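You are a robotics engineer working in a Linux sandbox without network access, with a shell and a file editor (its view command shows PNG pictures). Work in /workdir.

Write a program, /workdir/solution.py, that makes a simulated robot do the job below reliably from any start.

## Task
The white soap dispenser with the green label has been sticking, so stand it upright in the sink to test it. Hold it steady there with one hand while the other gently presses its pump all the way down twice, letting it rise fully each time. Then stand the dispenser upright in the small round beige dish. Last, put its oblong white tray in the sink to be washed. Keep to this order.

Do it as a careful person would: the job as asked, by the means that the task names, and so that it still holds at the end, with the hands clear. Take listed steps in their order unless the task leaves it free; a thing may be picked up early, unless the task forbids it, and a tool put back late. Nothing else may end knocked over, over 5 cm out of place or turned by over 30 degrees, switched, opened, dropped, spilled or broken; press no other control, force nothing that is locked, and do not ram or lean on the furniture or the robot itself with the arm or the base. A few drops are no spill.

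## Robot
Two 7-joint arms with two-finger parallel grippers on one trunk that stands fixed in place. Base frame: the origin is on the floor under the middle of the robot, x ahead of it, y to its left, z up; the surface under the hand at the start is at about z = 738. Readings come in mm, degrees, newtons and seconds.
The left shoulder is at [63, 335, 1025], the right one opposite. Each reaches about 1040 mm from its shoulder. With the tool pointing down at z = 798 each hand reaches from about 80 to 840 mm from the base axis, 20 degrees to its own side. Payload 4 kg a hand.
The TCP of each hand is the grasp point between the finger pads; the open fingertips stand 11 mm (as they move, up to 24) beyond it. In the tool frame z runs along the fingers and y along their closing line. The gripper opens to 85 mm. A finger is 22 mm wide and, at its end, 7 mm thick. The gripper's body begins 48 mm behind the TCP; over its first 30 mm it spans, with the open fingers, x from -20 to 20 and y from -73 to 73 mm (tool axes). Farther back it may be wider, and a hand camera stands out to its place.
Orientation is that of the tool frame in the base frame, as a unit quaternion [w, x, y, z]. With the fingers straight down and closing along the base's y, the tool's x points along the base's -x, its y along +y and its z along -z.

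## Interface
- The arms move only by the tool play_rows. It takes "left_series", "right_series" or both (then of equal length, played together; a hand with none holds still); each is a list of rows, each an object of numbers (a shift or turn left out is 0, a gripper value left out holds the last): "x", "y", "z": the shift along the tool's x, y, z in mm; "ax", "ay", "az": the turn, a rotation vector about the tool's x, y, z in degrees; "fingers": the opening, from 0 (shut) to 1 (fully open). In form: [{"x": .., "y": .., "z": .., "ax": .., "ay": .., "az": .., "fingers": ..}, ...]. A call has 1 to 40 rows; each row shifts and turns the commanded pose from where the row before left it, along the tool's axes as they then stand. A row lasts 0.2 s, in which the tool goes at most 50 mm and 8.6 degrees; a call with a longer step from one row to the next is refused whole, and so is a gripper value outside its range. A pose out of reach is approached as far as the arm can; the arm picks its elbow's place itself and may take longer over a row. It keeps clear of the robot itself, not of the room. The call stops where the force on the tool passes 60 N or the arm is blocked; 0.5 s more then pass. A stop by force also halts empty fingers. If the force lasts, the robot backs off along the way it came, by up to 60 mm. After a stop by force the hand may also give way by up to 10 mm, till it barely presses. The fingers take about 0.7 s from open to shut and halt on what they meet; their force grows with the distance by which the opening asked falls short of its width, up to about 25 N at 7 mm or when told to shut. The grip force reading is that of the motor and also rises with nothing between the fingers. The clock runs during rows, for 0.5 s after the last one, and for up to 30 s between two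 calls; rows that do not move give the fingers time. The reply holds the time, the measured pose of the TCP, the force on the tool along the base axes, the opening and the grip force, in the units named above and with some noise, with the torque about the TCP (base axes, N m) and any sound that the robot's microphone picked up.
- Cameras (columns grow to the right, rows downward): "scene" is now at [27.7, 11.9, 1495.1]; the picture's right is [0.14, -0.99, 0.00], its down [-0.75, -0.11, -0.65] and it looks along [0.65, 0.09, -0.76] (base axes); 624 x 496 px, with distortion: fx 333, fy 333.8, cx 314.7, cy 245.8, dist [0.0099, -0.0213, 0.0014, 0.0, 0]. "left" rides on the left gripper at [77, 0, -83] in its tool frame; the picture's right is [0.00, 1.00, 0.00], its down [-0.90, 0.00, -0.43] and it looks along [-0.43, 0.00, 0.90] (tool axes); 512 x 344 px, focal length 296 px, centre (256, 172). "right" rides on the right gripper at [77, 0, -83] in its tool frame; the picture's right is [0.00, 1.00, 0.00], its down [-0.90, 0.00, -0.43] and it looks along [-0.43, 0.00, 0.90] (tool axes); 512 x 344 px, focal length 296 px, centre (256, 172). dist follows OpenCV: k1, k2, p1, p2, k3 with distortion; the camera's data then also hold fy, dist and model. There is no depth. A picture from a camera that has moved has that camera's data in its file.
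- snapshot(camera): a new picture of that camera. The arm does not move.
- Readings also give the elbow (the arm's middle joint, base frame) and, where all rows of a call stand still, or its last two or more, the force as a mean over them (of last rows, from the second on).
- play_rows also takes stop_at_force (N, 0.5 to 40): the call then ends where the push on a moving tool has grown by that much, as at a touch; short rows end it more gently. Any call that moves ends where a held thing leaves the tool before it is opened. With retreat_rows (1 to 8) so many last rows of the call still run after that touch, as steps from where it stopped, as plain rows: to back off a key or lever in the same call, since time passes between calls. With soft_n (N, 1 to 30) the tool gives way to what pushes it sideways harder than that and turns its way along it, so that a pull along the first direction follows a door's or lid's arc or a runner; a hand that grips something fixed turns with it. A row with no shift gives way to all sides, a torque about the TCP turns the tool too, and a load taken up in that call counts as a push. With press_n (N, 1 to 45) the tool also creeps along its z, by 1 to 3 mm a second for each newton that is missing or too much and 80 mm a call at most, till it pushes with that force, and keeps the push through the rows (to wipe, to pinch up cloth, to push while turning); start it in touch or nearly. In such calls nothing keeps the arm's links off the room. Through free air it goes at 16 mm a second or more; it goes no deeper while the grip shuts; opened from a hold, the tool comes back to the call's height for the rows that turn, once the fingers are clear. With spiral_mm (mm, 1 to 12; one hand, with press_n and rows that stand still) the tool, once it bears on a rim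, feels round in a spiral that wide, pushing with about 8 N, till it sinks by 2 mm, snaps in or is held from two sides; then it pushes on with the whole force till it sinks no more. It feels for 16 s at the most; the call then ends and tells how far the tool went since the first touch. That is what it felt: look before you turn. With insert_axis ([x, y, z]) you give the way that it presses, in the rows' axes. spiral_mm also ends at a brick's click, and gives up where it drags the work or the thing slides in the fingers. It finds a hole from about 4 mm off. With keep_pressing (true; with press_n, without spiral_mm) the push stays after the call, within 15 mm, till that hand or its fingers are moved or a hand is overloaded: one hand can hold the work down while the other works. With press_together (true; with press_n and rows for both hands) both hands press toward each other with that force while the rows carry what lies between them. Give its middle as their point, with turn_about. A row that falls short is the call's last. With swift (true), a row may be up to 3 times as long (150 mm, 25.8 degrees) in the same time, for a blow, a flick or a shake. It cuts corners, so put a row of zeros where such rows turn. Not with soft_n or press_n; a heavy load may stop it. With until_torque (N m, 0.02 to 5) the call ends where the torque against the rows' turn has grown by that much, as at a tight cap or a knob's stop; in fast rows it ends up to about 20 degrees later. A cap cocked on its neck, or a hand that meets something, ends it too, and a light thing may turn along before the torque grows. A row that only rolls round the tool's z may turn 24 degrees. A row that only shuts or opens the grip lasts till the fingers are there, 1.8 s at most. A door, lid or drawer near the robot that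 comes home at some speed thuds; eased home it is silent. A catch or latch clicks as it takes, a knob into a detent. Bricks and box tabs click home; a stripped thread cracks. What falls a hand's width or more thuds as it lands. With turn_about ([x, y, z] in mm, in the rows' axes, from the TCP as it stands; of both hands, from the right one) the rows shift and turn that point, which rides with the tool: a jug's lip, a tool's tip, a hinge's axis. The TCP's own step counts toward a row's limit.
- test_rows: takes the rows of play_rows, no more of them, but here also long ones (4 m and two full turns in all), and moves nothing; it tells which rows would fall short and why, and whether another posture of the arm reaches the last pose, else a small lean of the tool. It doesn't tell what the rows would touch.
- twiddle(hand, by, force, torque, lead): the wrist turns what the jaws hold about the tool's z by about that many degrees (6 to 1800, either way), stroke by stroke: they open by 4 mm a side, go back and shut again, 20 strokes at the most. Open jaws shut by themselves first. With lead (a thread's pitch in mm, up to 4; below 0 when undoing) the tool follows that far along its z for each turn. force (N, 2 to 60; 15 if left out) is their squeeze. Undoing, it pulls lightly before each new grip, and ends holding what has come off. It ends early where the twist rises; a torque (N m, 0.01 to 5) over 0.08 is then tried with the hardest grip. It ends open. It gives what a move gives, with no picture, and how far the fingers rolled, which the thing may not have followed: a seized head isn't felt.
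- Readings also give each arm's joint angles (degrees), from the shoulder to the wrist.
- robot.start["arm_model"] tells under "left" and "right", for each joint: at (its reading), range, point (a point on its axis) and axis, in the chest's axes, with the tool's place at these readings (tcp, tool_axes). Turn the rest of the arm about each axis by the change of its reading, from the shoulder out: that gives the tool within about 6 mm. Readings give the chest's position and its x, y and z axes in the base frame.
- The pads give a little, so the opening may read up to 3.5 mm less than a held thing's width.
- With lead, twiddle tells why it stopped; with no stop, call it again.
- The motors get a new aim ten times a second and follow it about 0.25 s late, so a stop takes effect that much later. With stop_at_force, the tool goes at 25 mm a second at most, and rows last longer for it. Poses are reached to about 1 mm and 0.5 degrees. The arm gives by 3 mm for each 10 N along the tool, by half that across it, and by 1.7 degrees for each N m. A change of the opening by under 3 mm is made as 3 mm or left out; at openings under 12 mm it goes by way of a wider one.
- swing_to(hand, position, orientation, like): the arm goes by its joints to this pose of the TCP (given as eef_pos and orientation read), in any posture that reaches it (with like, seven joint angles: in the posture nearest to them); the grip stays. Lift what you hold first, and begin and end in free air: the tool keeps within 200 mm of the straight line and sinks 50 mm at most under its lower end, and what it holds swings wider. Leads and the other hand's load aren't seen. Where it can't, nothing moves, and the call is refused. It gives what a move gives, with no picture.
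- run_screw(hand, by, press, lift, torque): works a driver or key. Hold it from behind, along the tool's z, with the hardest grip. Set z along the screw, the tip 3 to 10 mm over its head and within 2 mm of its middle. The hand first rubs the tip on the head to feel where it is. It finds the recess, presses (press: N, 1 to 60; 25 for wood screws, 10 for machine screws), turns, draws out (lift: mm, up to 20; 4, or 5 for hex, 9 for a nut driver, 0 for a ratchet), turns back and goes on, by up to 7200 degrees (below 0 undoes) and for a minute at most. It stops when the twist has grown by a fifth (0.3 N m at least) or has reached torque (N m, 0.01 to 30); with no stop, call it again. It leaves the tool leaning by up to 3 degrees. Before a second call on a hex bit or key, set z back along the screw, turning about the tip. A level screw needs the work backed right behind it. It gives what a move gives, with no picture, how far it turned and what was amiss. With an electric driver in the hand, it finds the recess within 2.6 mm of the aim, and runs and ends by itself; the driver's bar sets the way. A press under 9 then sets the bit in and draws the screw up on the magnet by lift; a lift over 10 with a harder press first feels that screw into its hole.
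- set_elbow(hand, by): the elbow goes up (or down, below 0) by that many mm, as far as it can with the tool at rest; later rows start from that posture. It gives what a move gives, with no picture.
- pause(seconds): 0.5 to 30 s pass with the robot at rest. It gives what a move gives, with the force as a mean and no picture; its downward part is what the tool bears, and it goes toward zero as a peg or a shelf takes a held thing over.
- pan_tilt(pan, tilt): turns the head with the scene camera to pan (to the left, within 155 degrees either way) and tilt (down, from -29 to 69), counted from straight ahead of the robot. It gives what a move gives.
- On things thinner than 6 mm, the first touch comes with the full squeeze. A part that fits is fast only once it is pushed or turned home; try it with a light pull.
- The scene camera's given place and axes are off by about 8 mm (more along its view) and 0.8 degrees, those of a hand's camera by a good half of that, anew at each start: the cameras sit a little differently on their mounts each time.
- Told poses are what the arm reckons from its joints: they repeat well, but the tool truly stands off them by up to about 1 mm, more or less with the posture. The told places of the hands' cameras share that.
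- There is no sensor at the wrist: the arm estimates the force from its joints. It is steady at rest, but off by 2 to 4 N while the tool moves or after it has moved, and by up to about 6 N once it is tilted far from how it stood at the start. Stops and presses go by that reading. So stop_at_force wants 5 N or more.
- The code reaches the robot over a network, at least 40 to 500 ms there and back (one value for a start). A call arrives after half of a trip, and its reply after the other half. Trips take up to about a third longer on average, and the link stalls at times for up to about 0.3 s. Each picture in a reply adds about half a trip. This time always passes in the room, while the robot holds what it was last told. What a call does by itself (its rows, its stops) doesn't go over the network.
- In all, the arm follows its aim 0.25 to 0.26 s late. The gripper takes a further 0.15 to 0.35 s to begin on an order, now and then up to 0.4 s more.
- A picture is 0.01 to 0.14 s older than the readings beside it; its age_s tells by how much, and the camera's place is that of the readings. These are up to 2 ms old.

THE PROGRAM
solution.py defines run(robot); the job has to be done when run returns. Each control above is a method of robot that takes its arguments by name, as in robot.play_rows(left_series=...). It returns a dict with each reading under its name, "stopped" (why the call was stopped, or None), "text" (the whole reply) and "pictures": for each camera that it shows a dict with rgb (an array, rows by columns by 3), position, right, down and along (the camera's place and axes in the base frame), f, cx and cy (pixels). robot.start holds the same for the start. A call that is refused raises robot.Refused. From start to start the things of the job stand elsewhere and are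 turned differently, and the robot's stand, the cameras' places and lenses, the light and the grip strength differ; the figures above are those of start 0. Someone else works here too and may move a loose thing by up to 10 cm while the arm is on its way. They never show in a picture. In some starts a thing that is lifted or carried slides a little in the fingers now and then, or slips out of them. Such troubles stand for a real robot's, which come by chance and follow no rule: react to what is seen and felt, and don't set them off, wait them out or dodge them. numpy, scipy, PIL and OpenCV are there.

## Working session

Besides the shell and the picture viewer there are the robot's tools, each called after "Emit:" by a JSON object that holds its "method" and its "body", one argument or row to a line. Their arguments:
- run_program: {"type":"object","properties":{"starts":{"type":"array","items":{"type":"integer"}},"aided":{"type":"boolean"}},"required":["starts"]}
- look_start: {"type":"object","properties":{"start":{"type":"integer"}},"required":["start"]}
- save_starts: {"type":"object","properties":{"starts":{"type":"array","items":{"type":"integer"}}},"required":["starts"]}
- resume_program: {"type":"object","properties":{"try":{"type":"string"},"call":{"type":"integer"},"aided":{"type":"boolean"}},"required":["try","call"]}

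Start 0 reads:
time_s: 0.0
left_eef_pos: [319.2, 198.9, 1247.9]
left_orientation: [0.0, 0.0, 1.0, 0.0]
left_contact_force: [0.0, 0.0, 0.0]
left_moment: [0.0, 0.0, 0.0]
left_finger_gap: 85.1
left_gripper_force: 0.0
left_joint angles: [32.3, -0.6, 5.6, 69.7, 0.1, 110.9, 153.4]
left_elbow: [59.9, 337.0, 1446.1]
right_eef_pos: [362.7, -100.6, 1247.9]
right_orientation: [0.0, 0.0, 1.0, -0.001]
right_contact_force: [0.0, 0.0, 0.0]
right_moment: [0.0, 0.0, 0.0]
right_finger_gap: 85.1
right_gripper_force: 0.0
right_joint angles: [34.2, 12.5, -4.1, 54.7, 1.0, 112.8, 142.2]
right_elbow: [138.1, -283.0, 1436.0]
chest position: [0.1, -0.1, 1024.8]
chest axes: [[1.0, 0.0, 0.0], [0.0, 1.0, 0.0], [0.0, 0.0, 1.0]]
head pan, tilt: [8.1, 49.2]
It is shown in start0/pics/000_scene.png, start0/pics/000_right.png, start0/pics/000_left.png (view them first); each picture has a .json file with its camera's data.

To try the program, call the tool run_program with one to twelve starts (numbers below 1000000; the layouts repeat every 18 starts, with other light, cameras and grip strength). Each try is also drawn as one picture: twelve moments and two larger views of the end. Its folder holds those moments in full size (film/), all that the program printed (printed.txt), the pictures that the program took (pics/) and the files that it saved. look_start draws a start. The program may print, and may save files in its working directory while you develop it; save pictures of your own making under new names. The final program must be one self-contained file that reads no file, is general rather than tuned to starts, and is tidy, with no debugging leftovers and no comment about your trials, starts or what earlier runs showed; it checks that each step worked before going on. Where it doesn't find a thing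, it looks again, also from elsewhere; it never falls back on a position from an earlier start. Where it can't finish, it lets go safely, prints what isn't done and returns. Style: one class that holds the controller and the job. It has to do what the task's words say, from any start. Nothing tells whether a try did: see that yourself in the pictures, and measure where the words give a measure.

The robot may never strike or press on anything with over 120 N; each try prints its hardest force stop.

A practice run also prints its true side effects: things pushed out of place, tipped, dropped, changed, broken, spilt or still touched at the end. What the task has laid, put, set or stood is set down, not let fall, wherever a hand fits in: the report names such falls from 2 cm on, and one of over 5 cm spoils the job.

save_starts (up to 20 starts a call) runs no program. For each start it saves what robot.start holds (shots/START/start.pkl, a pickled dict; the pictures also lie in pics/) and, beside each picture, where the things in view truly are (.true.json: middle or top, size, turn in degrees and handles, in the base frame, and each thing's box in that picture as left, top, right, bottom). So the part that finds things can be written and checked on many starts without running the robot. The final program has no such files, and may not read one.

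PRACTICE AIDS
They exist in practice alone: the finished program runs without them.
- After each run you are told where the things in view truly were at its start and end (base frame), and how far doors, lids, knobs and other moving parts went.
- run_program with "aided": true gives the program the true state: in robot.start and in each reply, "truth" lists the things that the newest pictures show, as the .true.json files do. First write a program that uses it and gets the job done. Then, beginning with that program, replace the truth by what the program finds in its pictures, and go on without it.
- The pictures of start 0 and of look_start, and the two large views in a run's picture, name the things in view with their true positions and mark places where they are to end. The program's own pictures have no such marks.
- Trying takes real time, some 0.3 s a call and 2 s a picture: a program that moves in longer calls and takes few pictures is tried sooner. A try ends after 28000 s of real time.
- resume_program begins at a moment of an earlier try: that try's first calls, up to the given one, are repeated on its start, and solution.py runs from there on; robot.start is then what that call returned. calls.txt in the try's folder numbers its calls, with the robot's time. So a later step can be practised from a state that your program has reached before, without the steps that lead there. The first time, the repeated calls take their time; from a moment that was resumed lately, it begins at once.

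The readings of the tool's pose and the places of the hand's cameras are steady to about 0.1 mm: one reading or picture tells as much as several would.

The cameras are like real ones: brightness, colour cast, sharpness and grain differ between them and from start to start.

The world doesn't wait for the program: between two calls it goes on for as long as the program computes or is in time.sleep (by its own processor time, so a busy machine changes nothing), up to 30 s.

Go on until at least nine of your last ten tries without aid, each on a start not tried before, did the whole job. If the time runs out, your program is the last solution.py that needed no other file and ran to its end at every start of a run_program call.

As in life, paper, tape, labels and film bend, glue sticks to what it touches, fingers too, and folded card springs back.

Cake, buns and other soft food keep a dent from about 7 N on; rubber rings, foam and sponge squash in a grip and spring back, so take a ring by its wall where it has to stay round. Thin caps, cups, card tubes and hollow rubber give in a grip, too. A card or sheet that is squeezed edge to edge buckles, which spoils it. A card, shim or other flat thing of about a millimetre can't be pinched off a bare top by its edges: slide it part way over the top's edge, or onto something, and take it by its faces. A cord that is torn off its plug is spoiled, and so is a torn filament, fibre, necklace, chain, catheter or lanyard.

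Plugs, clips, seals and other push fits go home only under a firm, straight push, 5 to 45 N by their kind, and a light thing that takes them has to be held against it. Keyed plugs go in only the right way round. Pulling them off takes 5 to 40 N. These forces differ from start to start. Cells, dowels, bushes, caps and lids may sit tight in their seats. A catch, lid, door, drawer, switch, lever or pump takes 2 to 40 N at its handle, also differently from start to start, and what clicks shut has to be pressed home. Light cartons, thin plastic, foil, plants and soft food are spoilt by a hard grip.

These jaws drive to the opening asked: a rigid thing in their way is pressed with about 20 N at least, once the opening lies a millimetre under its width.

```bash
cd /workdir; ls -laR . | head -50; cat start0/pics/*.json; nproc; free -g; python3 -c "import numpy, scipy, cv2, PIL; print(numpy.__version__, scipy.__version__, cv2.__version__, PIL.__version__)"; pip list 2>/dev/null
```

```text
.:
total 16
drwxr-xr-x  4 agent agent 4096 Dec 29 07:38 .
drwxr-xr-x 22 root  root  4096 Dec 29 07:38 ..
drwxr-xr-x  2 agent agent 4096 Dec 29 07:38 pics
drwxr-xr-x  3 agent agent 4096 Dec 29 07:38 start0

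./pics:
total 8
drwxr-xr-x 2 agent agent 4096 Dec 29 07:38 .
drwxr-xr-x 4 agent agent 4096 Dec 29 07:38 ..

./start0:
total 12
drwxr-xr-x 3 agent agent 4096 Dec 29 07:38 .
drwxr-xr-x 4 agent agent 4096 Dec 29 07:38 ..
drwxr-xr-x 2 agent agent 4096 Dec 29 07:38 pics

./start0/pics:
total 840
drwxr-xr-x 2 agent agent   4096 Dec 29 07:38 .
drwxr-xr-x 3 agent agent   4096 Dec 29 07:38 ..
-rw-r--r-- 1 agent agent    192 Jan  1  1970 000_left.json
-rw-r--r-- 1 agent agent 215860 Jan  1  1970 000_left.png
-rw-r--r-- 1 agent agent    196 Jan  1  1970 000_right.json
-rw-r--r-- 1 agent agent 218065 Jan  1  1970 000_right.png
-rw-r--r-- 1 agent agent    266 Jan  1  1970 000_scene.json
-rw-r--r-- 1 agent agent 400243 Jan  1  1970 000_scene.png
{"position": [242.7, 199.4, 1331.4], "right": [0.0017, 1.0, -0.0006], "down": [0.9024, -0.0012, 0.431], "along": [0.431, -0.0012, -0.9024], "f": 295.5, "cx": 256.0, "cy": 172.0, "age_s": 0.04}{"position": [285.2, -100.7, 1329.8], "right": [0.0013, 1.0, -0.0021], "down": [0.9023, -0.0003, 0.4311], "along": [0.4311, -0.0025, -0.9023], "f": 295.5, "cx": 256.0, "cy": 172.0, "age_s": 0.043}{"position": [27.7, 11.9, 1495.1], "right": [0.14, -0.9901, 0.0], "down": [-0.7493, -0.106, -0.6536], "along": [0.6472, 0.0915, -0.7568], "f": 333.0, "cx": 314.7, "cy": 245.8, "fy": 333.8, "dist": [0.0099, -0.0213, 0.0014, 0.0, 0], "model": "radial", "age_s": 0.039}2
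               total        used        free      shared  buff/cache   available
Mem:               3           0           3           0           0           3
Swap:              0           0           0
2.3.5 1.16.1 4.12.0 12.3.0
```

View /workdir/start0/pics/000_scene.png

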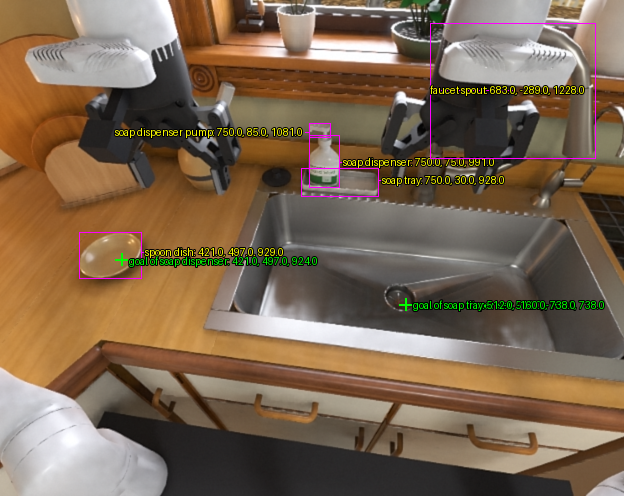

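View /workdir/start0/pics/000_right.png

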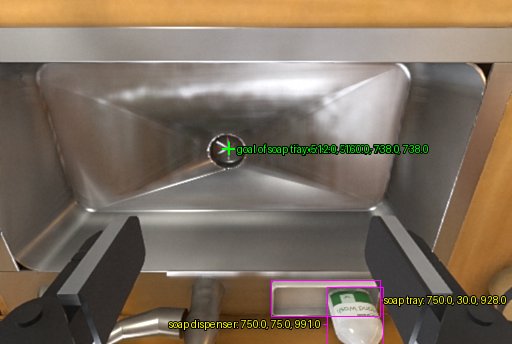

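View /workdir/start0/pics/000_left.png

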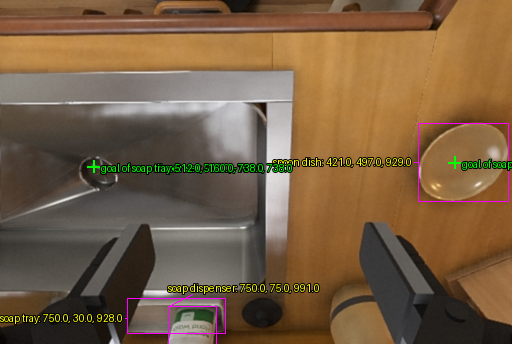

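Emit:
{"method": "save_starts", "body": {
  "starts": [0,1,2,3,4,5,6,7,8,9,10,11,12,13,14,15,16,17]
}}

```text
shots/0: start.pkl, pics/000_scene.true.json, pics/000_right.true.json, pics/000_left.true.json
shots/1: start.pkl, pics/000_scene.true.json, pics/000_right.true.json, pics/000_left.true.json
shots/2: start.pkl, pics/000_scene.true.json, pics/000_right.true.json, pics/000_left.true.json
shots/3: start.pkl, pics/000_scene.true.json, pics/000_right.true.json, pics/000_left.true.json
shots/4: start.pkl, pics/000_scene.true.json, pics/000_right.true.json, pics/000_left.true.json
shots/5: start.pkl, pics/000_scene.true.json, pics/000_right.true.json, pics/000_left.true.json
shots/6: start.pkl, pics/000_scene.true.json, pics/000_right.true.json, pics/000_left.true.json
shots/7: start.pkl, pics/000_scene.true.json, pics/000_right.true.json, pics/000_left.true.json
shots/8: start.pkl, pics/000_scene.true.json, pics/000_right.true.json, pics/000_left.true.json
shots/9: start.pkl, pics/000_scene.true.json, pics/000_right.true.json, pics/000_left.true.json
shots/10: start.pkl, pics/000_scene.true.json, pics/000_right.true.json, pics/000_left.true.json
shots/11: start.pkl, pics/000_scene.true.json, pics/000_right.true.json, pics/000_left.true.json
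shots/12: start.pkl, pics/000_scene.true.json, pics/000_right.true.json, pics/000_left.true.json
shots/13: start.pkl, pics/000_scene.true.json, pics/000_right.true.json, pics/000_left.true.json
shots/14: start.pkl, pics/000_scene.true.json, pics/000_right.true.json, pics/000_left.true.json
shots/15: start.pkl, pics/000_scene.true.json, pics/000_right.true.json, pics/000_left.true.json
shots/16: start.pkl, pics/000_scene.true.json, pics/000_right.true.json, pics/000_left.true.json
shots/17: start.pkl, pics/000_scene.true.json, pics/000_right.true.json, pics/000_left.true.json
```

```bash
cd /workdir; ls shots/0 shots/0/pics; cat shots/0/pics/000_scene.true.json; echo; python3 -c "
import pickle,numpy as np
d=pickle.load(open('shots/0/start.pkl','rb'))
for k,v in d.items():
    if k=='pictures':
        for c,p in v.items(): print(c,{a:(b.shape if hasattr(b,'shape') and a=='rgb' else b) for a,b in p.items()})
    else: print(k,repr(v))
"
```

```text
shots/0:
pics
start.pkl

shots/0/pics:
000_left.json
000_left.png
000_left.true.json
000_right.json
000_right.png
000_right.true.json
000_scene.json
000_scene.png
000_scene.true.json
{"time_s": 0.0, "things": [{"name": "soap dispenser", "centre": [750.0, 75.0, 991.0], "size": [78.0, 50.0, 137.0], "yaw": -90.0, "tilt": 0, "foot_top_z": [923.0, 1060.0], "box": [309, 135, 339, 187]}, {"name": "kitchen sink", "top": [512.0, -160.0, 738.0], "size": [305.0, 680.0], "yaw": 0.0}, {"name": "soap dispenser pump", "centre": [750.0, 85.0, 1081.0], "handles": [[750.0, 75.0, 1088.0]], "moves": "slides", "axis": [0.0, 0.0, -1.0], "now": -0.0, "shut_open": [0.0, 13.0], "box": [309, 123, 330, 137]}, {"name": "spoon dish", "centre": [421.0, 497.0, 929.0], "size": [124.0, 118.0, 28.0], "yaw": -145.0, "tilt": 0, "foot_top_z": [915.0, 943.0], "box":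 [79, 232, 141, 278]}, {"name": "soap tray", "centre": [750.0, 30.0, 928.0], "size": [80.0, 200.0, 18.0], "yaw": 0.0, "tilt": 0, "foot_top_z": [919.0, 937.0], "box": [301, 168, 378, 196]}, {"name": "faucet spout", "centre": [683.0, -289.0, 1228.0], "handles": [[687.0, -281.0, 1314.0]], "moves": "turns", "axis": [0.0, 0.0, 1.0], "pivot": [740.0, -190.0, 919.0], "now": 60.0, "shut_open": [0.0, 60.0], "box": [430, 23, 595, 158]}]}
stopped None
text 'time_s: 0.0\nleft_eef_pos: [319.2, 198.9, 1247.9]\nleft_orientation: [0.0, 0.0, 1.0, 0.0]\nleft_contact_force: [0.0, 0.0, 0.0]\nleft_moment: [0.0, 0.0, 0.0]\nleft_finger_gap: 85.1\nleft_gripper_force: 0.0\nleft_joint angles: [32.3, -0.6, 5.6, 69.7, 0.1, 110.9, 153.4]\nleft_elbow: [59.9, 337.0, 1446.1]\nright_eef_pos: [362.7, -100.6, 1247.9]\nright_orientation: [0.0, 0.0, 1.0, -0.001]\nright_contact_force: [0.0, 0.0, 0.0]\nright_moment: [0.0, 0.0, 0.0]\nright_finger_gap: 85.1\nright_gripper_force: 0.0\nright_joint angles: [34.2, 12.5, -4.1, 54.7, 1.0, 112.8, 142.2]\nright_elbow: [138.1, -283.0, 1436.0]\nchest position: [0.1, -0.1, 1024.8]\nchest axes: [[1.0, 0.0, 0.0], [0.0, 1.0, 0.0], [0.0, 0.0, 1.0]]\nhead pan, tilt: [8.1, 49.2]'
time_s 0.0
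left_eef_pos [319.2, 198.9, 1247.9]
left_orientation [0.0, 0.0, 1.0, 0.0]
left_contact_force [0.0, 0.0, 0.0]
left_moment [0.0, 0.0, 0.0]
left_finger_gap 85.1
left_gripper_force 0.0
left_joint angles [32.3, -0.6, 5.6, 69.7, 0.1, 110.9, 153.4]
left_elbow [59.9, 337.0, 1446.1]
right_eef_pos [362.7, -100.6, 1247.9]
right_orientation [0.0, 0.0, 1.0, -0.001]
right_contact_force [0.0, 0.0, 0.0]
right_moment [0.0, 0.0, 0.0]
right_finger_gap 85.1
right_gripper_force 0.0
right_joint angles [34.2, 12.5, -4.1, 54.7, 1.0, 112.8, 142.2]
right_elbow [138.1, -283.0, 1436.0]
chest position [0.1, -0.1, 1024.8]
chest axes [[1.0, 0.0, 0.0], [0.0, 1.0, 0.0], [0.0, 0.0, 1.0]]
head pan, tilt [8.1, 49.2]
scene {'position': array([  27.7,   11.9, 1495.1]), 'right': array([ 0.14  , -0.9901,  0.    ]), 'down': array([-0.7493, -0.106 , -0.6536]), 'along': array([ 0.6472,  0.0915, -0.7568]), 'f': 333.0, 'cx': 314.7, 'cy': 245.8, 'fy': 333.8, 'dist': array([ 0.0099, -0.0213,  0.0014,  0.    ,  0.    ]), 'model': 'radial', 'age_s': 0.039, 'rgb': (496, 624, 3)}
right {'position': array([ 285.2, -100.7, 1329.8]), 'right': array([ 0.0013,  1.    , -0.0021]), 'down': array([ 9.023e-01, -3.000e-04,  4.311e-01]), 'along': array([ 0.4311, -0.0025, -0.9023]), 'f': 295.5, 'cx': 256.0, 'cy': 172.0, 'age_s': 0.043, 'rgb': (344, 512, 3)}
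left {'position': array([ 242.7,  199.4, 1331.4]), 'right': array([ 1.7e-03,  1.0e+00, -6.0e-04]), 'down': array([ 0.9024, -0.0012,  0.431 ]), 'along': array([ 0.431 , -0.0012, -0.9024]), 'f': 295.5, 'cx': 256.0, 'cy': 172.0, 'age_s': 0.04, 'rgb': (344, 512, 3)}
arm_model {'left': {'at': [32.28, -0.6, 5.63, 69.74, 0.09, 110.88, 153.4], 'range': [[-175.0, 175.0], [-126.0, 126.0], [-175.0, 175.0], [2.0, 145.0], [-175.0, 175.0], [-117.0, 117.0], [-175.0, 175.0]], 'point': [[60.0, 330.0, -128.4], [62.9, 334.5, 0.0], [64.4, 341.1, 210.4], [59.7, 336.6, 420.7], [230.9, 243.6, 494.9], [319.3, 199.0, 532.7], [319.2, 199.0, 365.2]], 'axis': [[0.0, 0.0, -1.0], [0.5341, 0.8454, 0.0], [-0.0089, 0.0056, 0.9999], [0.4487, 0.8937, -0.001], [0.8353, -0.419, 0.356], [0.4482, 0.8939, 0.0004], [-0.0003, 0.0005, -1.0]], 'slides': [False, False, False, False, False, False, False], 'tcp': [319.2, 199.0, 223.2], 'tool_axes': [[-1.0, 0.0005, 0.0003], [0.0005, 1.0, 0.0005], [-0.0003, 0.0005, -1.0]]}, 'right': {'at': [34.21, 12.52, -4.12, 54.74, 1.02, 112.83, 142.16], 'range': [[-175.0, 175.0], [-126.0, 126.0], [-175.0, 175.0], [2.0, 145.0], [-175.0, 175.0], [-117.0, 117.0], [-175.0, 175.0]], 'point': [[60.0, -330.0, -128.4], [63.0, -334.4, 0.0], [104.3, -314.1, 205.4], [138.1, -283.4, 410.8], [285.9, -160.5, 491.6], [362.9, -100.4, 532.6], [362.8, -100.5, 365.2]], 'axis': [[0.0, 0.0, 1.0], [-0.5622, 0.827, 0.0], [-0.1793, -0.1219, -0.9762], [-0.6187, 0.7855, 0.0156], [-0.7281, -0.5658, -0.387], [-0.6134, 0.7898, -0.0008], [0.0003, 0.0012, 1.0]], 'slides': [False, False, False, False, False, False, False], 'tcp': [362.7, -100.6, 223.1], 'tool_axes': [[-1.0, 0.0001, 0.0003], [0.0001, 1.0, -0.0012], [-0.0003, -0.0012, -1.0]]}}
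```

```bash
cd /workdir; mkdir -p dev view; cat > dev/mont.py <<'E'
import pickle,numpy as np,cv2,sys
for cam in ['scene']:
  for k in range(3):
    ims=[]
    for s in range(6*k,6*k+6):
        d=pickle.load(open(f'shots/{s}/start.pkl','rb'))
        im=np.ascontiguousarray(d['pictures'][cam]['rgb'][:,:,::-1])
        print(s,im.shape)
        im=cv2.resize(im,(624,496))
        cv2.putText(im,str(s),(10,480),0,1,(0,255,0),2)
        ims.append(im)
    cv2.imwrite(f'view/m_{cam}{k}.png',np.vstack([np.hstack(ims[:3]),np.hstack(ims[3:])]))
E
python3 dev/mont.py
```

```text
0 (496, 624, 3)
1 (496, 624, 3)
2 (496, 624, 3)
3 (496, 624, 3)
4 (496, 624, 3)
5 (496, 624, 3)
6 (496, 624, 3)
7 (496, 624, 3)
8 (496, 624, 3)
9 (496, 624, 3)
10 (496, 624, 3)
11 (496, 624, 3)
12 (496, 624, 3)
13 (496, 624, 3)
14 (496, 624, 3)
15 (496, 624, 3)
16 (496, 624, 3)
17 (496, 624, 3)
```

View /workdir/view/m_scene0.png

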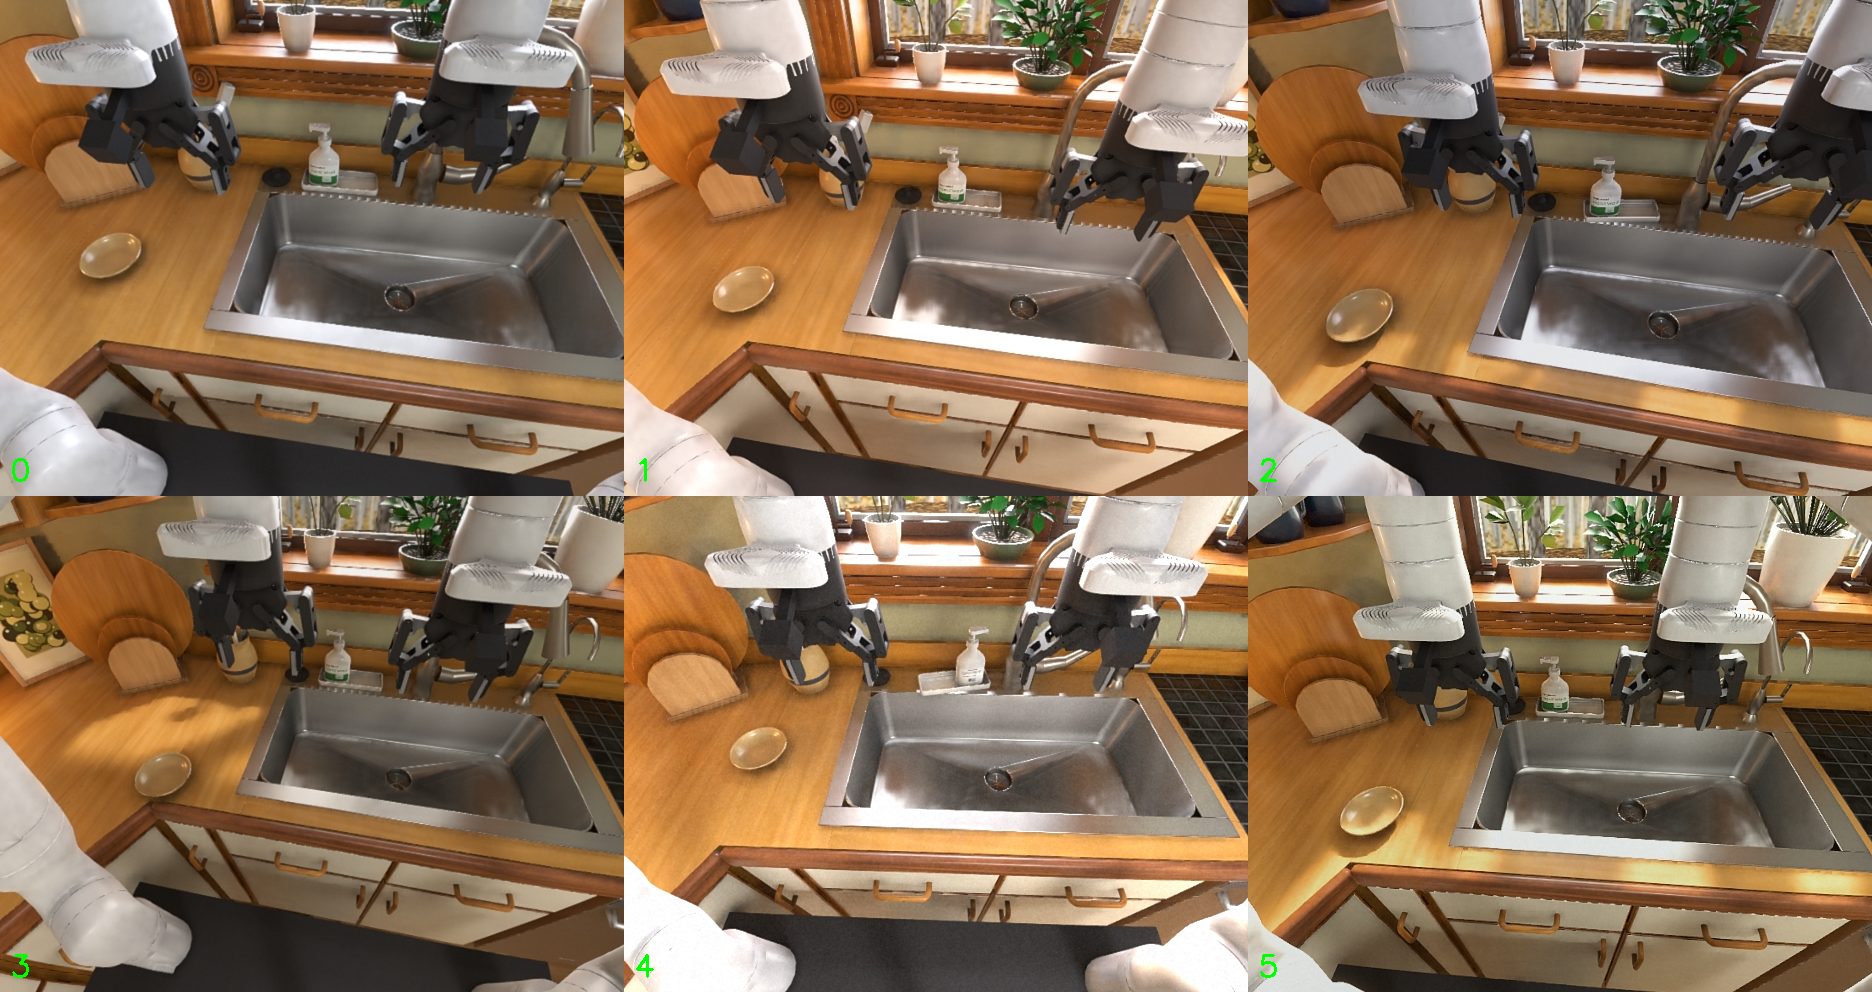

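View /workdir/view/m_scene1.png

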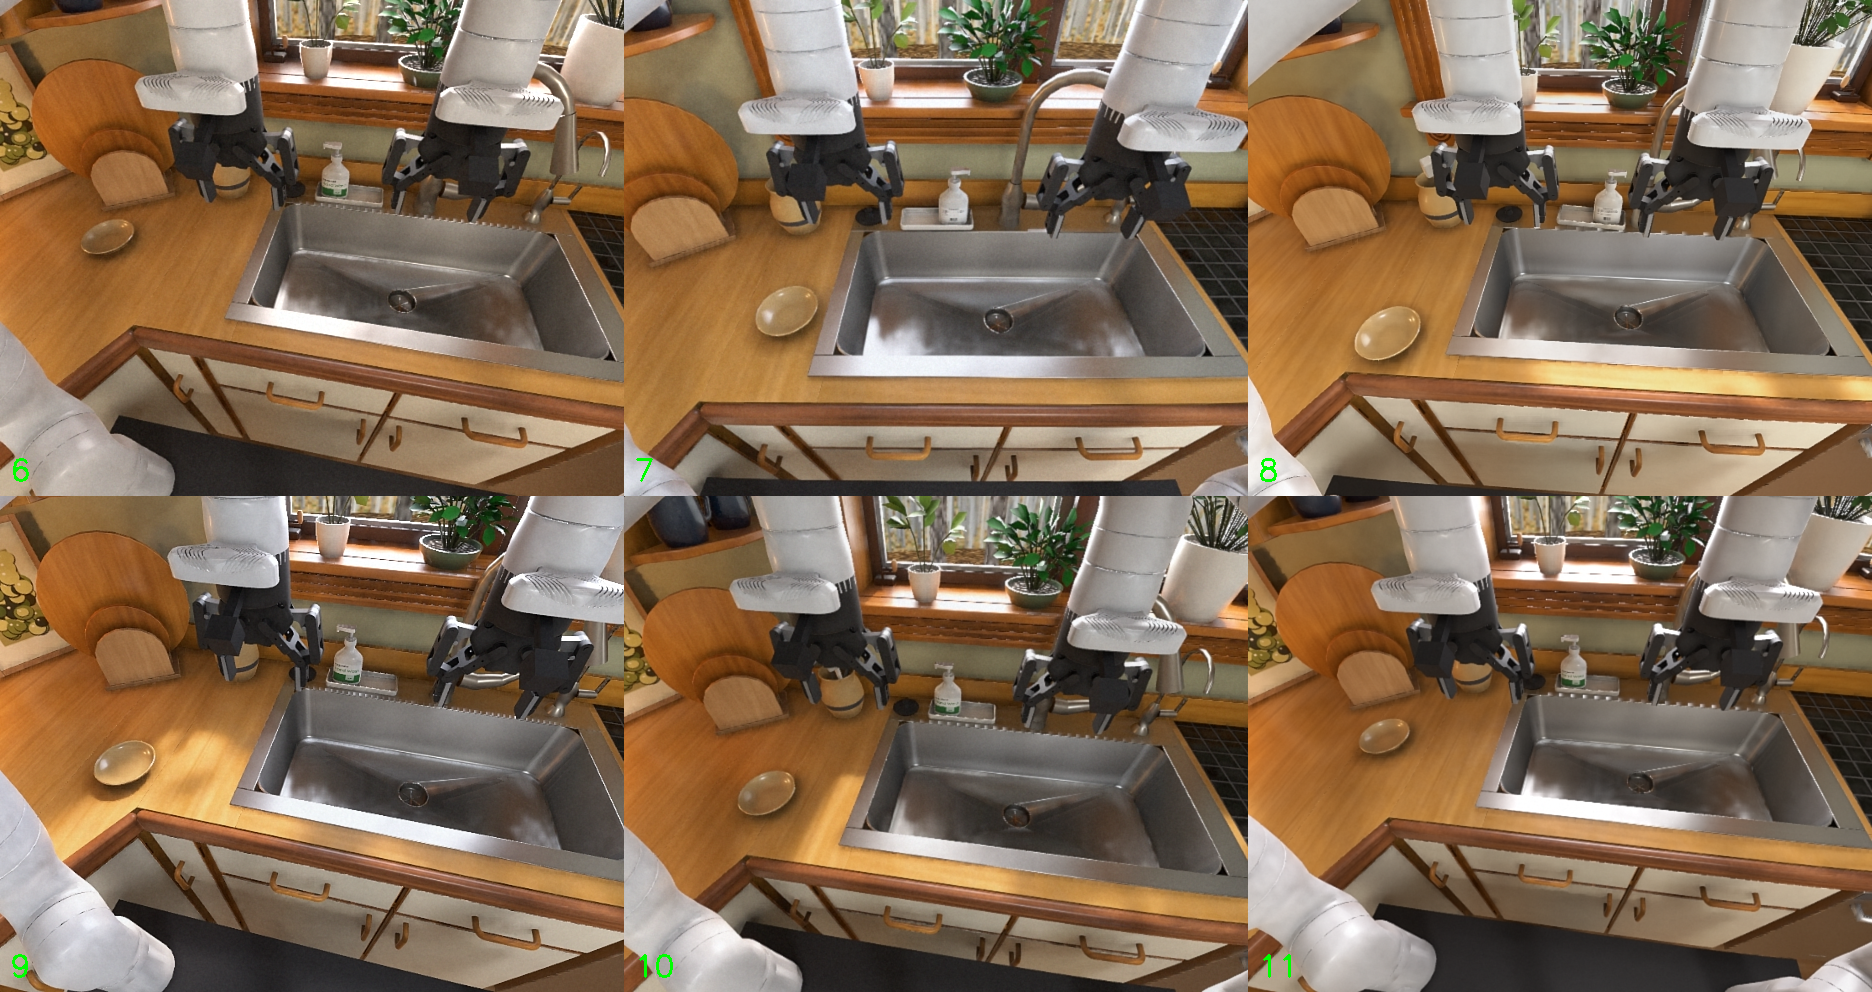

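View /workdir/view/m_scene2.png

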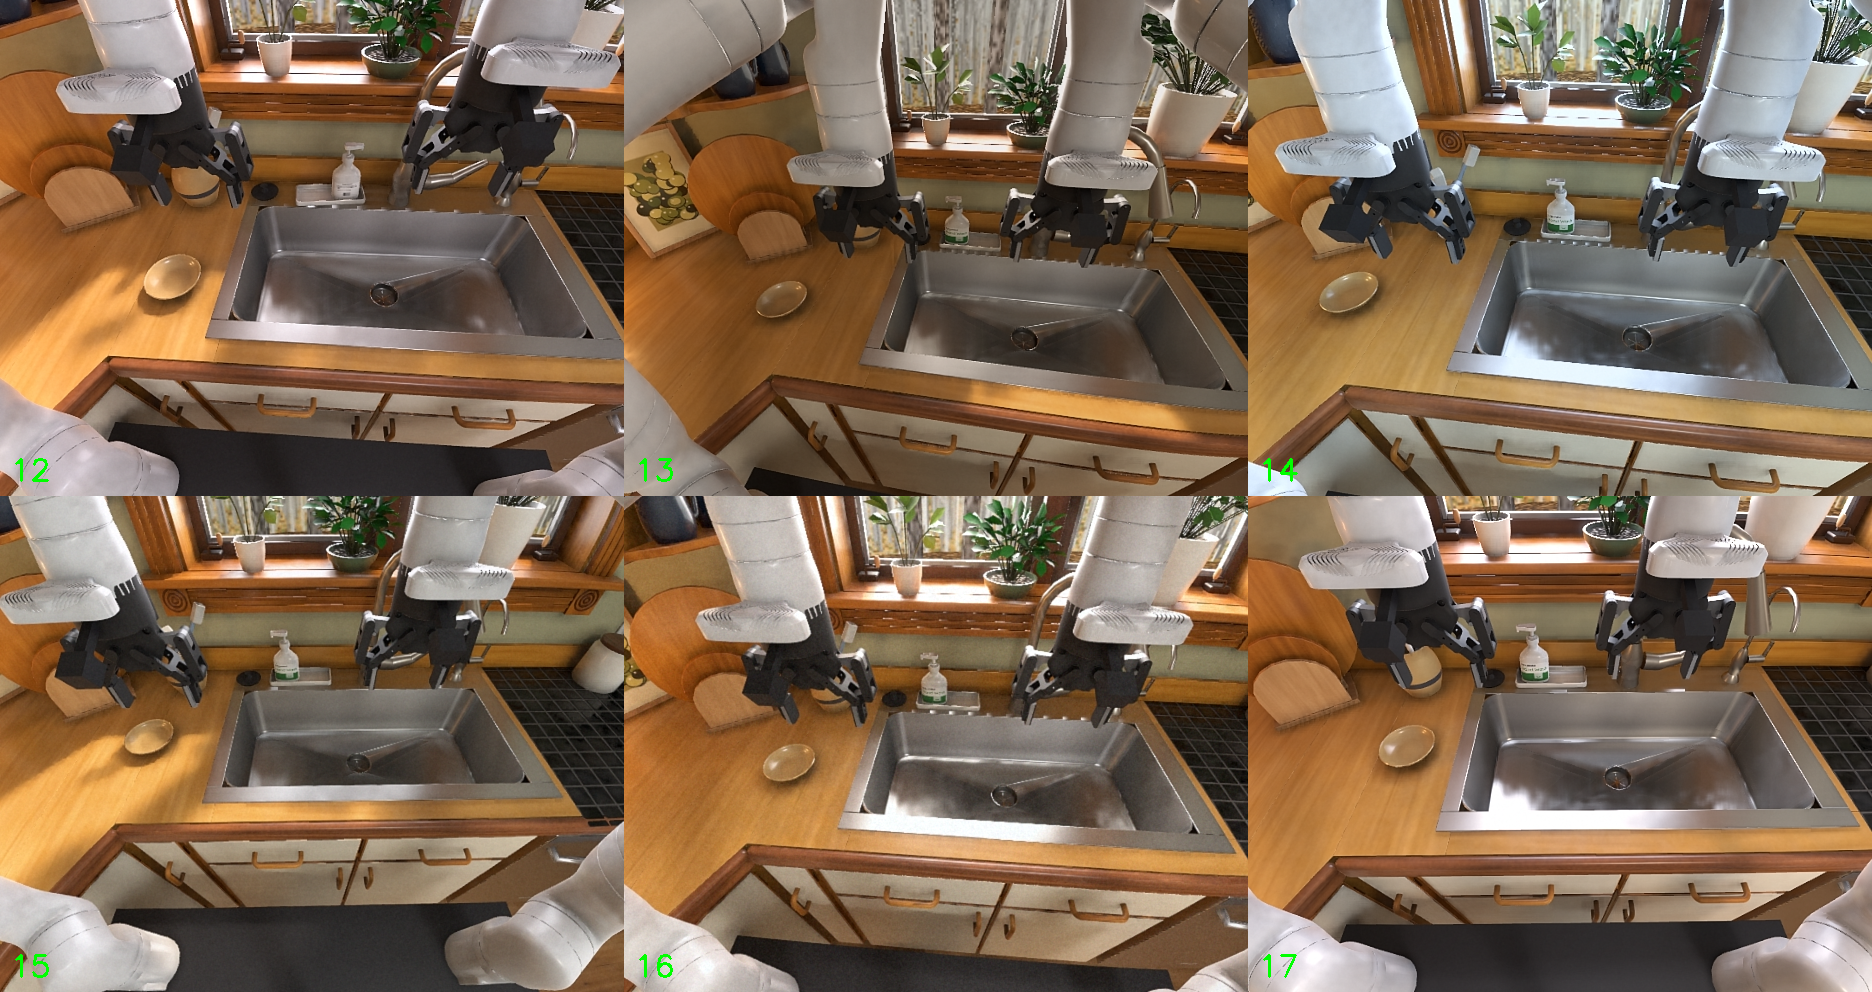

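```bash
cd /workdir; cat > dev/tt.py <<'E'
import pickle,json,numpy as np,sys
for s in map(int,sys.argv[1:]):
    d=pickle.load(open(f'shots/{s}/start.pkl','rb'))
    T={}
    for c in ['scene','left','right']:
        for t in json.load(open(f'shots/{s}/pics/000_{c}.true.json'))['things']: T[t['name']]=t
    print('==',s,'L',d['left_eef_pos'],'R',d['right_eef_pos'],d['head pan, tilt'],d['chest position'])
    for n in sorted(T):
        t=T[n]; print('   ',n,t.get('centre',t.get('top')),t.get('size',''),t.get('yaw',''),t.get('foot_top_z',''),t.get('handles',''),t.get('pivot',''),t.get('now',''),t.get('shut_open',''))
E
python3 dev/tt.py $(seq 0 17)
```

```text
== 0 L [319.2, 198.9, 1247.9] R [362.7, -100.6, 1247.9] [8.1, 49.2] [0.1, -0.1, 1024.8]
    faucet spout [683.0, -289.0, 1228.0]    [[687.0, -281.0, 1314.0]] [740.0, -190.0, 919.0] 60.0 [0.0, 60.0]
    kitchen sink [512.0, -160.0, 738.0] [305.0, 680.0] 0.0     
    soap dispenser [750.0, 75.0, 991.0] [78.0, 50.0, 137.0] -90.0 [923.0, 1060.0]    
    soap dispenser pump [750.0, 85.0, 1081.0]    [[750.0, 75.0, 1088.0]]  -0.0 [0.0, 13.0]
    soap tray [750.0, 30.0, 928.0] [80.0, 200.0, 18.0] 0.0 [919.0, 937.0]    
    spoon dish [421.0, 497.0, 929.0] [124.0, 118.0, 28.0] -145.0 [915.0, 943.0]    
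== 1 L [317.5, 201.6, 1279.2] R [346.0, -146.4, 1247.7] [8.1, 45.3] [0.1, -0.1, 1024.7]
    faucet spout [733.0, -289.0, 1228.0]    [[737.0, -281.0, 1314.0]] [790.0, -190.0, 919.0] 60.0 [0.0, 60.0]
    kitchen sink [562.0, -160.0, 738.0] [305.0, 680.0] 0.0     
    soap dispenser [800.0, 75.0, 991.0] [78.0, 50.0, 137.0] -90.0 [923.0, 1060.0]    
    soap dispenser pump [800.0, 85.0, 1081.0]    [[800.0, 75.0, 1088.0]]  -0.0 [0.0, 13.0]
    soap tray [800.0, 30.0, 928.0] [80.0, 200.0, 18.0] 0.0 [919.0, 937.0]    
    spoon dish [401.0, 488.0, 929.0] [124.0, 118.0, 28.0] -82.0 [915.0, 943.0]    
== 2 L [332.4, 176.3, 1249.0] R [342.3, -156.4, 1272.6] [10.4, 45.5] [-0.1, 0.2, 1024.9]
    faucet spout [683.0, -289.0, 1228.0]    [[688.0, -281.0, 1314.0]] [740.0, -190.0, 919.0] 60.0 [0.0, 60.0]
    kitchen sink [512.0, -160.0, 738.0] [305.0, 680.0] 0.0     
    soap dispenser [736.0, 29.0, 991.0] [78.0, 50.0, 137.0] -80.0 [923.0, 1060.0]    
    soap dispenser pump [734.0, 39.0, 1081.0]    [[736.0, 29.0, 1088.0]]  -0.0 [0.0, 13.0]
    soap tray [744.0, -15.0, 928.0] [80.0, 200.0, 18.0] 10.0 [919.0, 937.0]    
    spoon dish [323.0, 481.0, 929.0] [124.0, 118.0, 28.0] -109.0 [915.0, 943.0]    
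== 3 L [348.7, 140.9, 1269.8] R [363.7, -96.7, 1247.7] [9.6, 48.7] [-0.2, 0.1, 1024.7]
    faucet spout [733.0, -289.0, 1228.0]    [[737.0, -281.0, 1314.0]] [790.0, -190.0, 919.0] 60.0 [0.0, 60.0]
    kitchen sink [562.0, -160.0, 738.0] [305.0, 680.0] 0.0     
    soap dispenser [800.0, 75.0, 991.0] [78.0, 50.0, 137.0] -90.0 [923.0, 1060.0]    
    soap dispenser pump [800.0, 85.0, 1081.0]    [[800.0, 75.0, 1088.0]]  -0.0 [0.0, 13.0]
    soap tray [800.0, 30.0, 928.0] [80.0, 200.0, 18.0] 0.0 [919.0, 937.0]    
    spoon dish [351.0, 421.0, 929.0] [124.0, 118.0, 28.0] -82.0 [915.0, 943.0]    
== 4 L [346.5, 147.0, 1248.9] R [346.7, -147.3, 1248.8] [2.4, 49.9] [-0.0, 0.1, 1024.7]
    faucet spout [683.0, -289.0, 1228.0]    [[687.0, -281.0, 1314.0]] [740.0, -190.0, 919.0] 60.0 [0.0, 60.0]
    kitchen sink [512.0, -160.0, 738.0] [305.0, 680.0] 0.0     
    soap dispenser [743.0, -65.0, 991.0] [78.0, 50.0, 137.0] 102.0 [923.0, 1060.0]    
    soap dispenser pump [745.0, -75.0, 1081.0]    [[743.0, -65.0, 1088.0]]  -0.0 [0.0, 13.0]
    soap tray [734.0, -21.0, 928.0] [80.0, 200.0, 18.0] -168.0 [919.0, 937.0]    
    spoon dish [466.0, 431.0, 929.0] [124.0, 118.0, 28.0] -78.0 [915.0, 943.0]    
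== 5 L [345.2, 148.0, 1247.6] R [359.8, -110.7, 1247.7] [4.1, 42.7] [0.3, 0.2, 1024.8]
    faucet spout [733.0, -289.0, 1228.0]    [[738.0, -281.0, 1314.0]] [790.0, -190.0, 919.0] 60.0 [0.0, 60.0]
    kitchen sink [562.0, -160.0, 738.0] [305.0, 680.0] 0.0     
    soap dispenser [800.0, 75.0, 991.0] [78.0, 50.0, 137.0] -90.0 [923.0, 1060.0]    
    soap dispenser pump [800.0, 85.0, 1081.0]    [[800.0, 75.0, 1088.0]]  -0.0 [0.0, 13.0]
    soap tray [800.0, 30.0, 928.0] [80.0, 200.0, 18.0] 0.0 [919.0, 937.0]    
    spoon dish [400.0, 428.0, 929.0] [124.0, 118.0, 28.0] -171.0 [915.0, 943.0]    
== 6 L [343.5, 153.8, 1248.7] R [364.4, -92.6, 1248.1] [10.0, 46.2] [-0.0, -0.1, 1024.7]
    faucet spout [733.0, -289.0, 1228.0]    [[738.0, -281.0, 1314.0]] [790.0, -190.0, 919.0] 60.0 [0.0, 60.0]
    kitchen sink [562.0, -160.0, 738.0] [305.0, 680.0] 0.0     
    soap dispenser [800.0, 75.0, 991.0] [78.0, 50.0, 137.0] -90.0 [923.0, 1060.0]    
    soap dispenser pump [800.0, 85.0, 1081.0]    [[800.0, 75.0, 1088.0]]  -0.0 [0.0, 13.0]
    soap tray [800.0, 30.0, 928.0] [80.0, 200.0, 18.0] 0.0 [919.0, 937.0]    
    spoon dish [502.0, 617.0, 929.0] [124.0, 118.0, 28.0] -103.0 [915.0, 943.0]    
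== 7 L [355.4, 123.0, 1248.6] R [330.4, -180.2, 1249.1] [0.1, 43.6] [0.1, 0.2, 1024.8]
    faucet spout [683.0, -289.0, 1228.0]    [[687.0, -281.0, 1314.0]] [740.0, -190.0, 919.0] 60.0 [0.0, 60.0]
    kitchen sink [512.0, -160.0, 738.0] [305.0, 680.0] 0.0     
    soap dispenser [735.0, -32.0, 991.0] [78.0, 50.0, 137.0] 90.0 [923.0, 1060.0]    
    soap dispenser pump [735.0, -42.0, 1081.0]    [[735.0, -32.0, 1088.0]]  -0.0 [0.0, 13.0]
    soap tray [735.0, 13.0, 928.0] [80.0, 200.0, 18.0] -180.0 [919.0, 937.0]    
    spoon dish [422.0, 324.0, 929.0] [124.0, 118.0, 28.0] -77.0 [915.0, 943.0]    
== 8 L [362.5, 97.9, 1248.8] R [351.4, -133.7, 1248.5] [3.1, 43.1] [-0.2, 0.1, 1024.7]
    faucet spout [733.0, -289.0, 1228.0]    [[737.0, -281.0, 1314.0]] [790.0, -190.0, 919.0] 60.0 [0.0, 60.0]
    kitchen sink [562.0, -160.0, 738.0] [305.0, 680.0] 0.0     
    soap dispenser [790.0, -89.0, 991.0] [78.0, 50.0, 137.0] 85.0 [923.0, 1060.0]    
    soap dispenser pump [789.0, -99.0, 1081.0]    [[790.0, -89.0, 1088.0]]  -0.0 [0.0, 13.0]
    soap tray [794.0, -44.0, 928.0] [80.0, 200.0, 18.0] 175.0 [919.0, 937.0]    
    spoon dish [371.0, 371.0, 929.0] [124.0, 118.0, 28.0] -78.0 [915.0, 943.0]    
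== 9 L [347.7, 144.6, 1247.8] R [355.7, -122.3, 1248.0] [11.5, 46.6] [0.1, 0.0, 1024.9]
    faucet spout [733.0, -289.0, 1228.0]    [[737.0, -281.0, 1314.0]] [790.0, -190.0, 919.0] 60.0 [0.0, 60.0]
    kitchen sink [562.0, -160.0, 738.0] [305.0, 680.0] 0.0     
    soap dispenser [800.0, 75.0, 991.0] [78.0, 50.0, 137.0] -90.0 [923.0, 1060.0]    
    soap dispenser pump [800.0, 85.0, 1081.0]    [[800.0, 75.0, 1088.0]]  -0.0 [0.0, 13.0]
    soap tray [800.0, 30.0, 928.0] [80.0, 200.0, 18.0] 0.0 [919.0, 937.0]    
    spoon dish [380.0, 500.0, 929.0] [124.0, 118.0, 28.0] -147.0 [915.0, 943.0]    
== 10 L [336.6, 168.5, 1272.7] R [356.1, -121.3, 1247.9] [8.2, 45.0] [-0.0, 0.1, 1024.9]
    dish brush [695.0, 376.0, 1039.0] [24.0, 28.0, 269.0] -135.0 [915.0, 1163.0]    
    faucet spout [683.0, -289.0, 1228.0]    [[687.0, -281.0, 1314.0]] [740.0, -190.0, 919.0] 60.0 [0.0, 60.0]
    kitchen sink [512.0, -160.0, 738.0] [305.0, 680.0] 0.0     
    soap dispenser [750.0, 75.0, 991.0] [78.0, 50.0, 137.0] -90.0 [923.0, 1060.0]    
    soap dispenser pump [750.0, 85.0, 1081.0]    [[750.0, 75.0, 1088.0]]  -0.0 [0.0, 13.0]
    soap tray [750.0, 30.0, 928.0] [80.0, 200.0, 18.0] 0.0 [919.0, 937.0]    
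    spoon dish [382.0, 451.0, 929.0] [124.0, 118.0, 28.0] -47.0 [915.0, 943.0]    
== 11 L [339.7, 162.3, 1247.6] R [357.3, -117.3, 1248.2] [7.2, 48.0] [-0.0, -0.0, 1024.9]
    faucet spout [733.0, -289.0, 1228.0]    [[737.0, -281.0, 1314.0]] [790.0, -190.0, 919.0] 60.0 [0.0, 60.0]
    kitchen sink [562.0, -160.0, 738.0] [305.0, 680.0] 0.0     
    soap dispenser [800.0, 75.0, 991.0] [78.0, 50.0, 137.0] -90.0 [923.0, 1060.0]    
    soap dispenser pump [800.0, 85.0, 1081.0]    [[800.0, 75.0, 1088.0]]  -0.0 [0.0, 13.0]
    soap tray [800.0, 30.0, 928.0] [80.0, 200.0, 18.0] 0.0 [919.0, 937.0]    
    spoon dish [505.0, 543.0, 929.0] [124.0, 118.0, 28.0] 69.0 [915.0, 943.0]    
== 12 L [332.9, 176.3, 1249.4] R [347.9, -143.4, 1270.0] [3.8, 48.7] [-0.2, 0.1, 1024.7]
    faucet spout [683.0, -289.0, 1228.0]    [[688.0, -281.0, 1314.0]] [740.0, -190.0, 919.0] 60.0 [0.0, 60.0]
    kitchen sink [512.0, -160.0, 738.0] [305.0, 680.0] 0.0     
    soap dispenser [747.0, -34.0, 991.0] [78.0, 50.0, 137.0] 96.0 [923.0, 1060.0]    
    soap dispenser pump [748.0, -44.0, 1081.0]    [[747.0, -34.0, 1088.0]]  -0.0 [0.0, 13.0]
    soap tray [742.0, 11.0, 928.0] [80.0, 200.0, 18.0] -174.0 [919.0, 937.0]    
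    spoon dish [422.0, 357.0, 929.0] [124.0, 118.0, 28.0] -106.0 [915.0, 943.0]    
== 13 L [343.6, 152.9, 1247.9] R [365.1, -89.4, 1247.6] [7.5, 38.2] [-0.3, -0.1, 1024.8]
    faucet spout [733.0, -289.0, 1228.0]    [[737.0, -281.0, 1314.0]] [790.0, -190.0, 919.0] 60.0 [0.0, 60.0]
    kitchen sink [562.0, -160.0, 738.0] [305.0, 680.0] 0.0     
    soap dispenser [800.0, 75.0, 991.0] [78.0, 50.0, 137.0] -90.0 [923.0, 1060.0]    
    soap dispenser pump [800.0, 85.0, 1081.0]    [[800.0, 75.0, 1088.0]]  -0.0 [0.0, 13.0]
    soap tray [800.0, 30.0, 928.0] [80.0, 200.0, 18.0] 0.0 [919.0, 937.0]    
    spoon dish [478.0, 508.0, 929.0] [124.0, 118.0, 28.0] -47.0 [915.0, 943.0]    
== 14 L [319.6, 198.8, 1247.7] R [349.6, -137.8, 1248.4] [5.7, 40.5] [0.1, 0.0, 1024.8]
    faucet spout [733.0, -289.0, 1228.0]    [[737.0, -281.0, 1314.0]] [790.0, -190.0, 919.0] 60.0 [0.0, 60.0]
    kitchen sink [562.0, -160.0, 738.0] [305.0, 680.0] 0.0     
    soap dispenser [800.0, 75.0, 991.0] [78.0, 50.0, 137.0] -90.0 [923.0, 1060.0]    
    soap dispenser pump [800.0, 85.0, 1081.0]    [[800.0, 75.0, 1088.0]]  -0.0 [0.0, 13.0]
    soap tray [800.0, 30.0, 928.0] [80.0, 200.0, 18.0] 0.0 [919.0, 937.0]    
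    spoon dish [496.0, 535.0, 929.0] [124.0, 118.0, 28.0] -101.0 [915.0, 943.0]    
== 15 L [318.9, 199.7, 1247.8] R [350.5, -136.6, 1247.8] [-0.3, 49.3] [0.0, 0.1, 1024.9]
    faucet spout [733.0, -289.0, 1228.0]    [[737.0, -281.0, 1314.0]] [790.0, -190.0, 919.0] 60.0 [0.0, 60.0]
    kitchen sink [562.0, -160.0, 738.0] [305.0, 680.0] 0.0     
    soap dispenser [800.0, 75.0, 991.0] [78.0, 50.0, 137.0] -90.0 [923.0, 1060.0]    
    soap dispenser pump [800.0, 85.0, 1081.0]    [[800.0, 75.0, 1088.0]]  -0.0 [0.0, 13.0]
    soap tray [800.0, 30.0, 928.0] [80.0, 200.0, 18.0] 0.0 [919.0, 937.0]    
    spoon dish [531.0, 430.0, 929.0] [124.0, 118.0, 28.0] -94.0 [915.0, 943.0]    
== 16 L [329.3, 181.4, 1248.2] R [350.4, -136.9, 1248.1] [4.0, 44.8] [0.1, -0.1, 1024.8]
    faucet spout [733.0, -289.0, 1228.0]    [[737.0, -281.0, 1314.0]] [790.0, -190.0, 919.0] 60.0 [0.0, 60.0]
    kitchen sink [562.0, -160.0, 738.0] [305.0, 680.0] 0.0     
    soap dispenser [800.0, 75.0, 991.0] [78.0, 50.0, 137.0] -90.0 [923.0, 1060.0]    
    soap dispenser pump [800.0, 85.0, 1081.0]    [[800.0, 75.0, 1088.0]]  -0.0 [0.0, 13.0]
    soap tray [800.0, 30.0, 928.0] [80.0, 200.0, 18.0] 0.0 [919.0, 937.0]    
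    spoon dish [502.0, 418.0, 929.0] [124.0, 118.0, 28.0] -85.0 [915.0, 943.0]    
== 17 L [344.4, 151.7, 1248.2] R [358.3, -112.7, 1248.1] [0.2, 49.8] [0.0, 0.0, 1025.1]
    dish brush [695.0, 376.0, 1039.0] [24.0, 28.0, 269.0] -135.0 [915.0, 1163.0]    
    faucet spout [683.0, -289.0, 1228.0]    [[688.0, -281.0, 1314.0]] [740.0, -190.0, 919.0] 60.0 [0.0, 60.0]
    kitchen sink [512.0, -160.0, 738.0] [305.0, 680.0] 0.0     
    soap dispenser [750.0, 75.0, 991.0] [78.0, 50.0, 137.0] -90.0 [923.0, 1060.0]    
    soap dispenser pump [750.0, 85.0, 1081.0]    [[750.0, 75.0, 1088.0]]  -0.0 [0.0, 13.0]
    soap tray [750.0, 30.0, 928.0] [80.0, 200.0, 18.0] 0.0 [919.0, 937.0]    
    spoon dish [491.0, 358.0, 929.0] [124.0, 118.0, 28.0] -52.0 [915.0, 943.0]    
```

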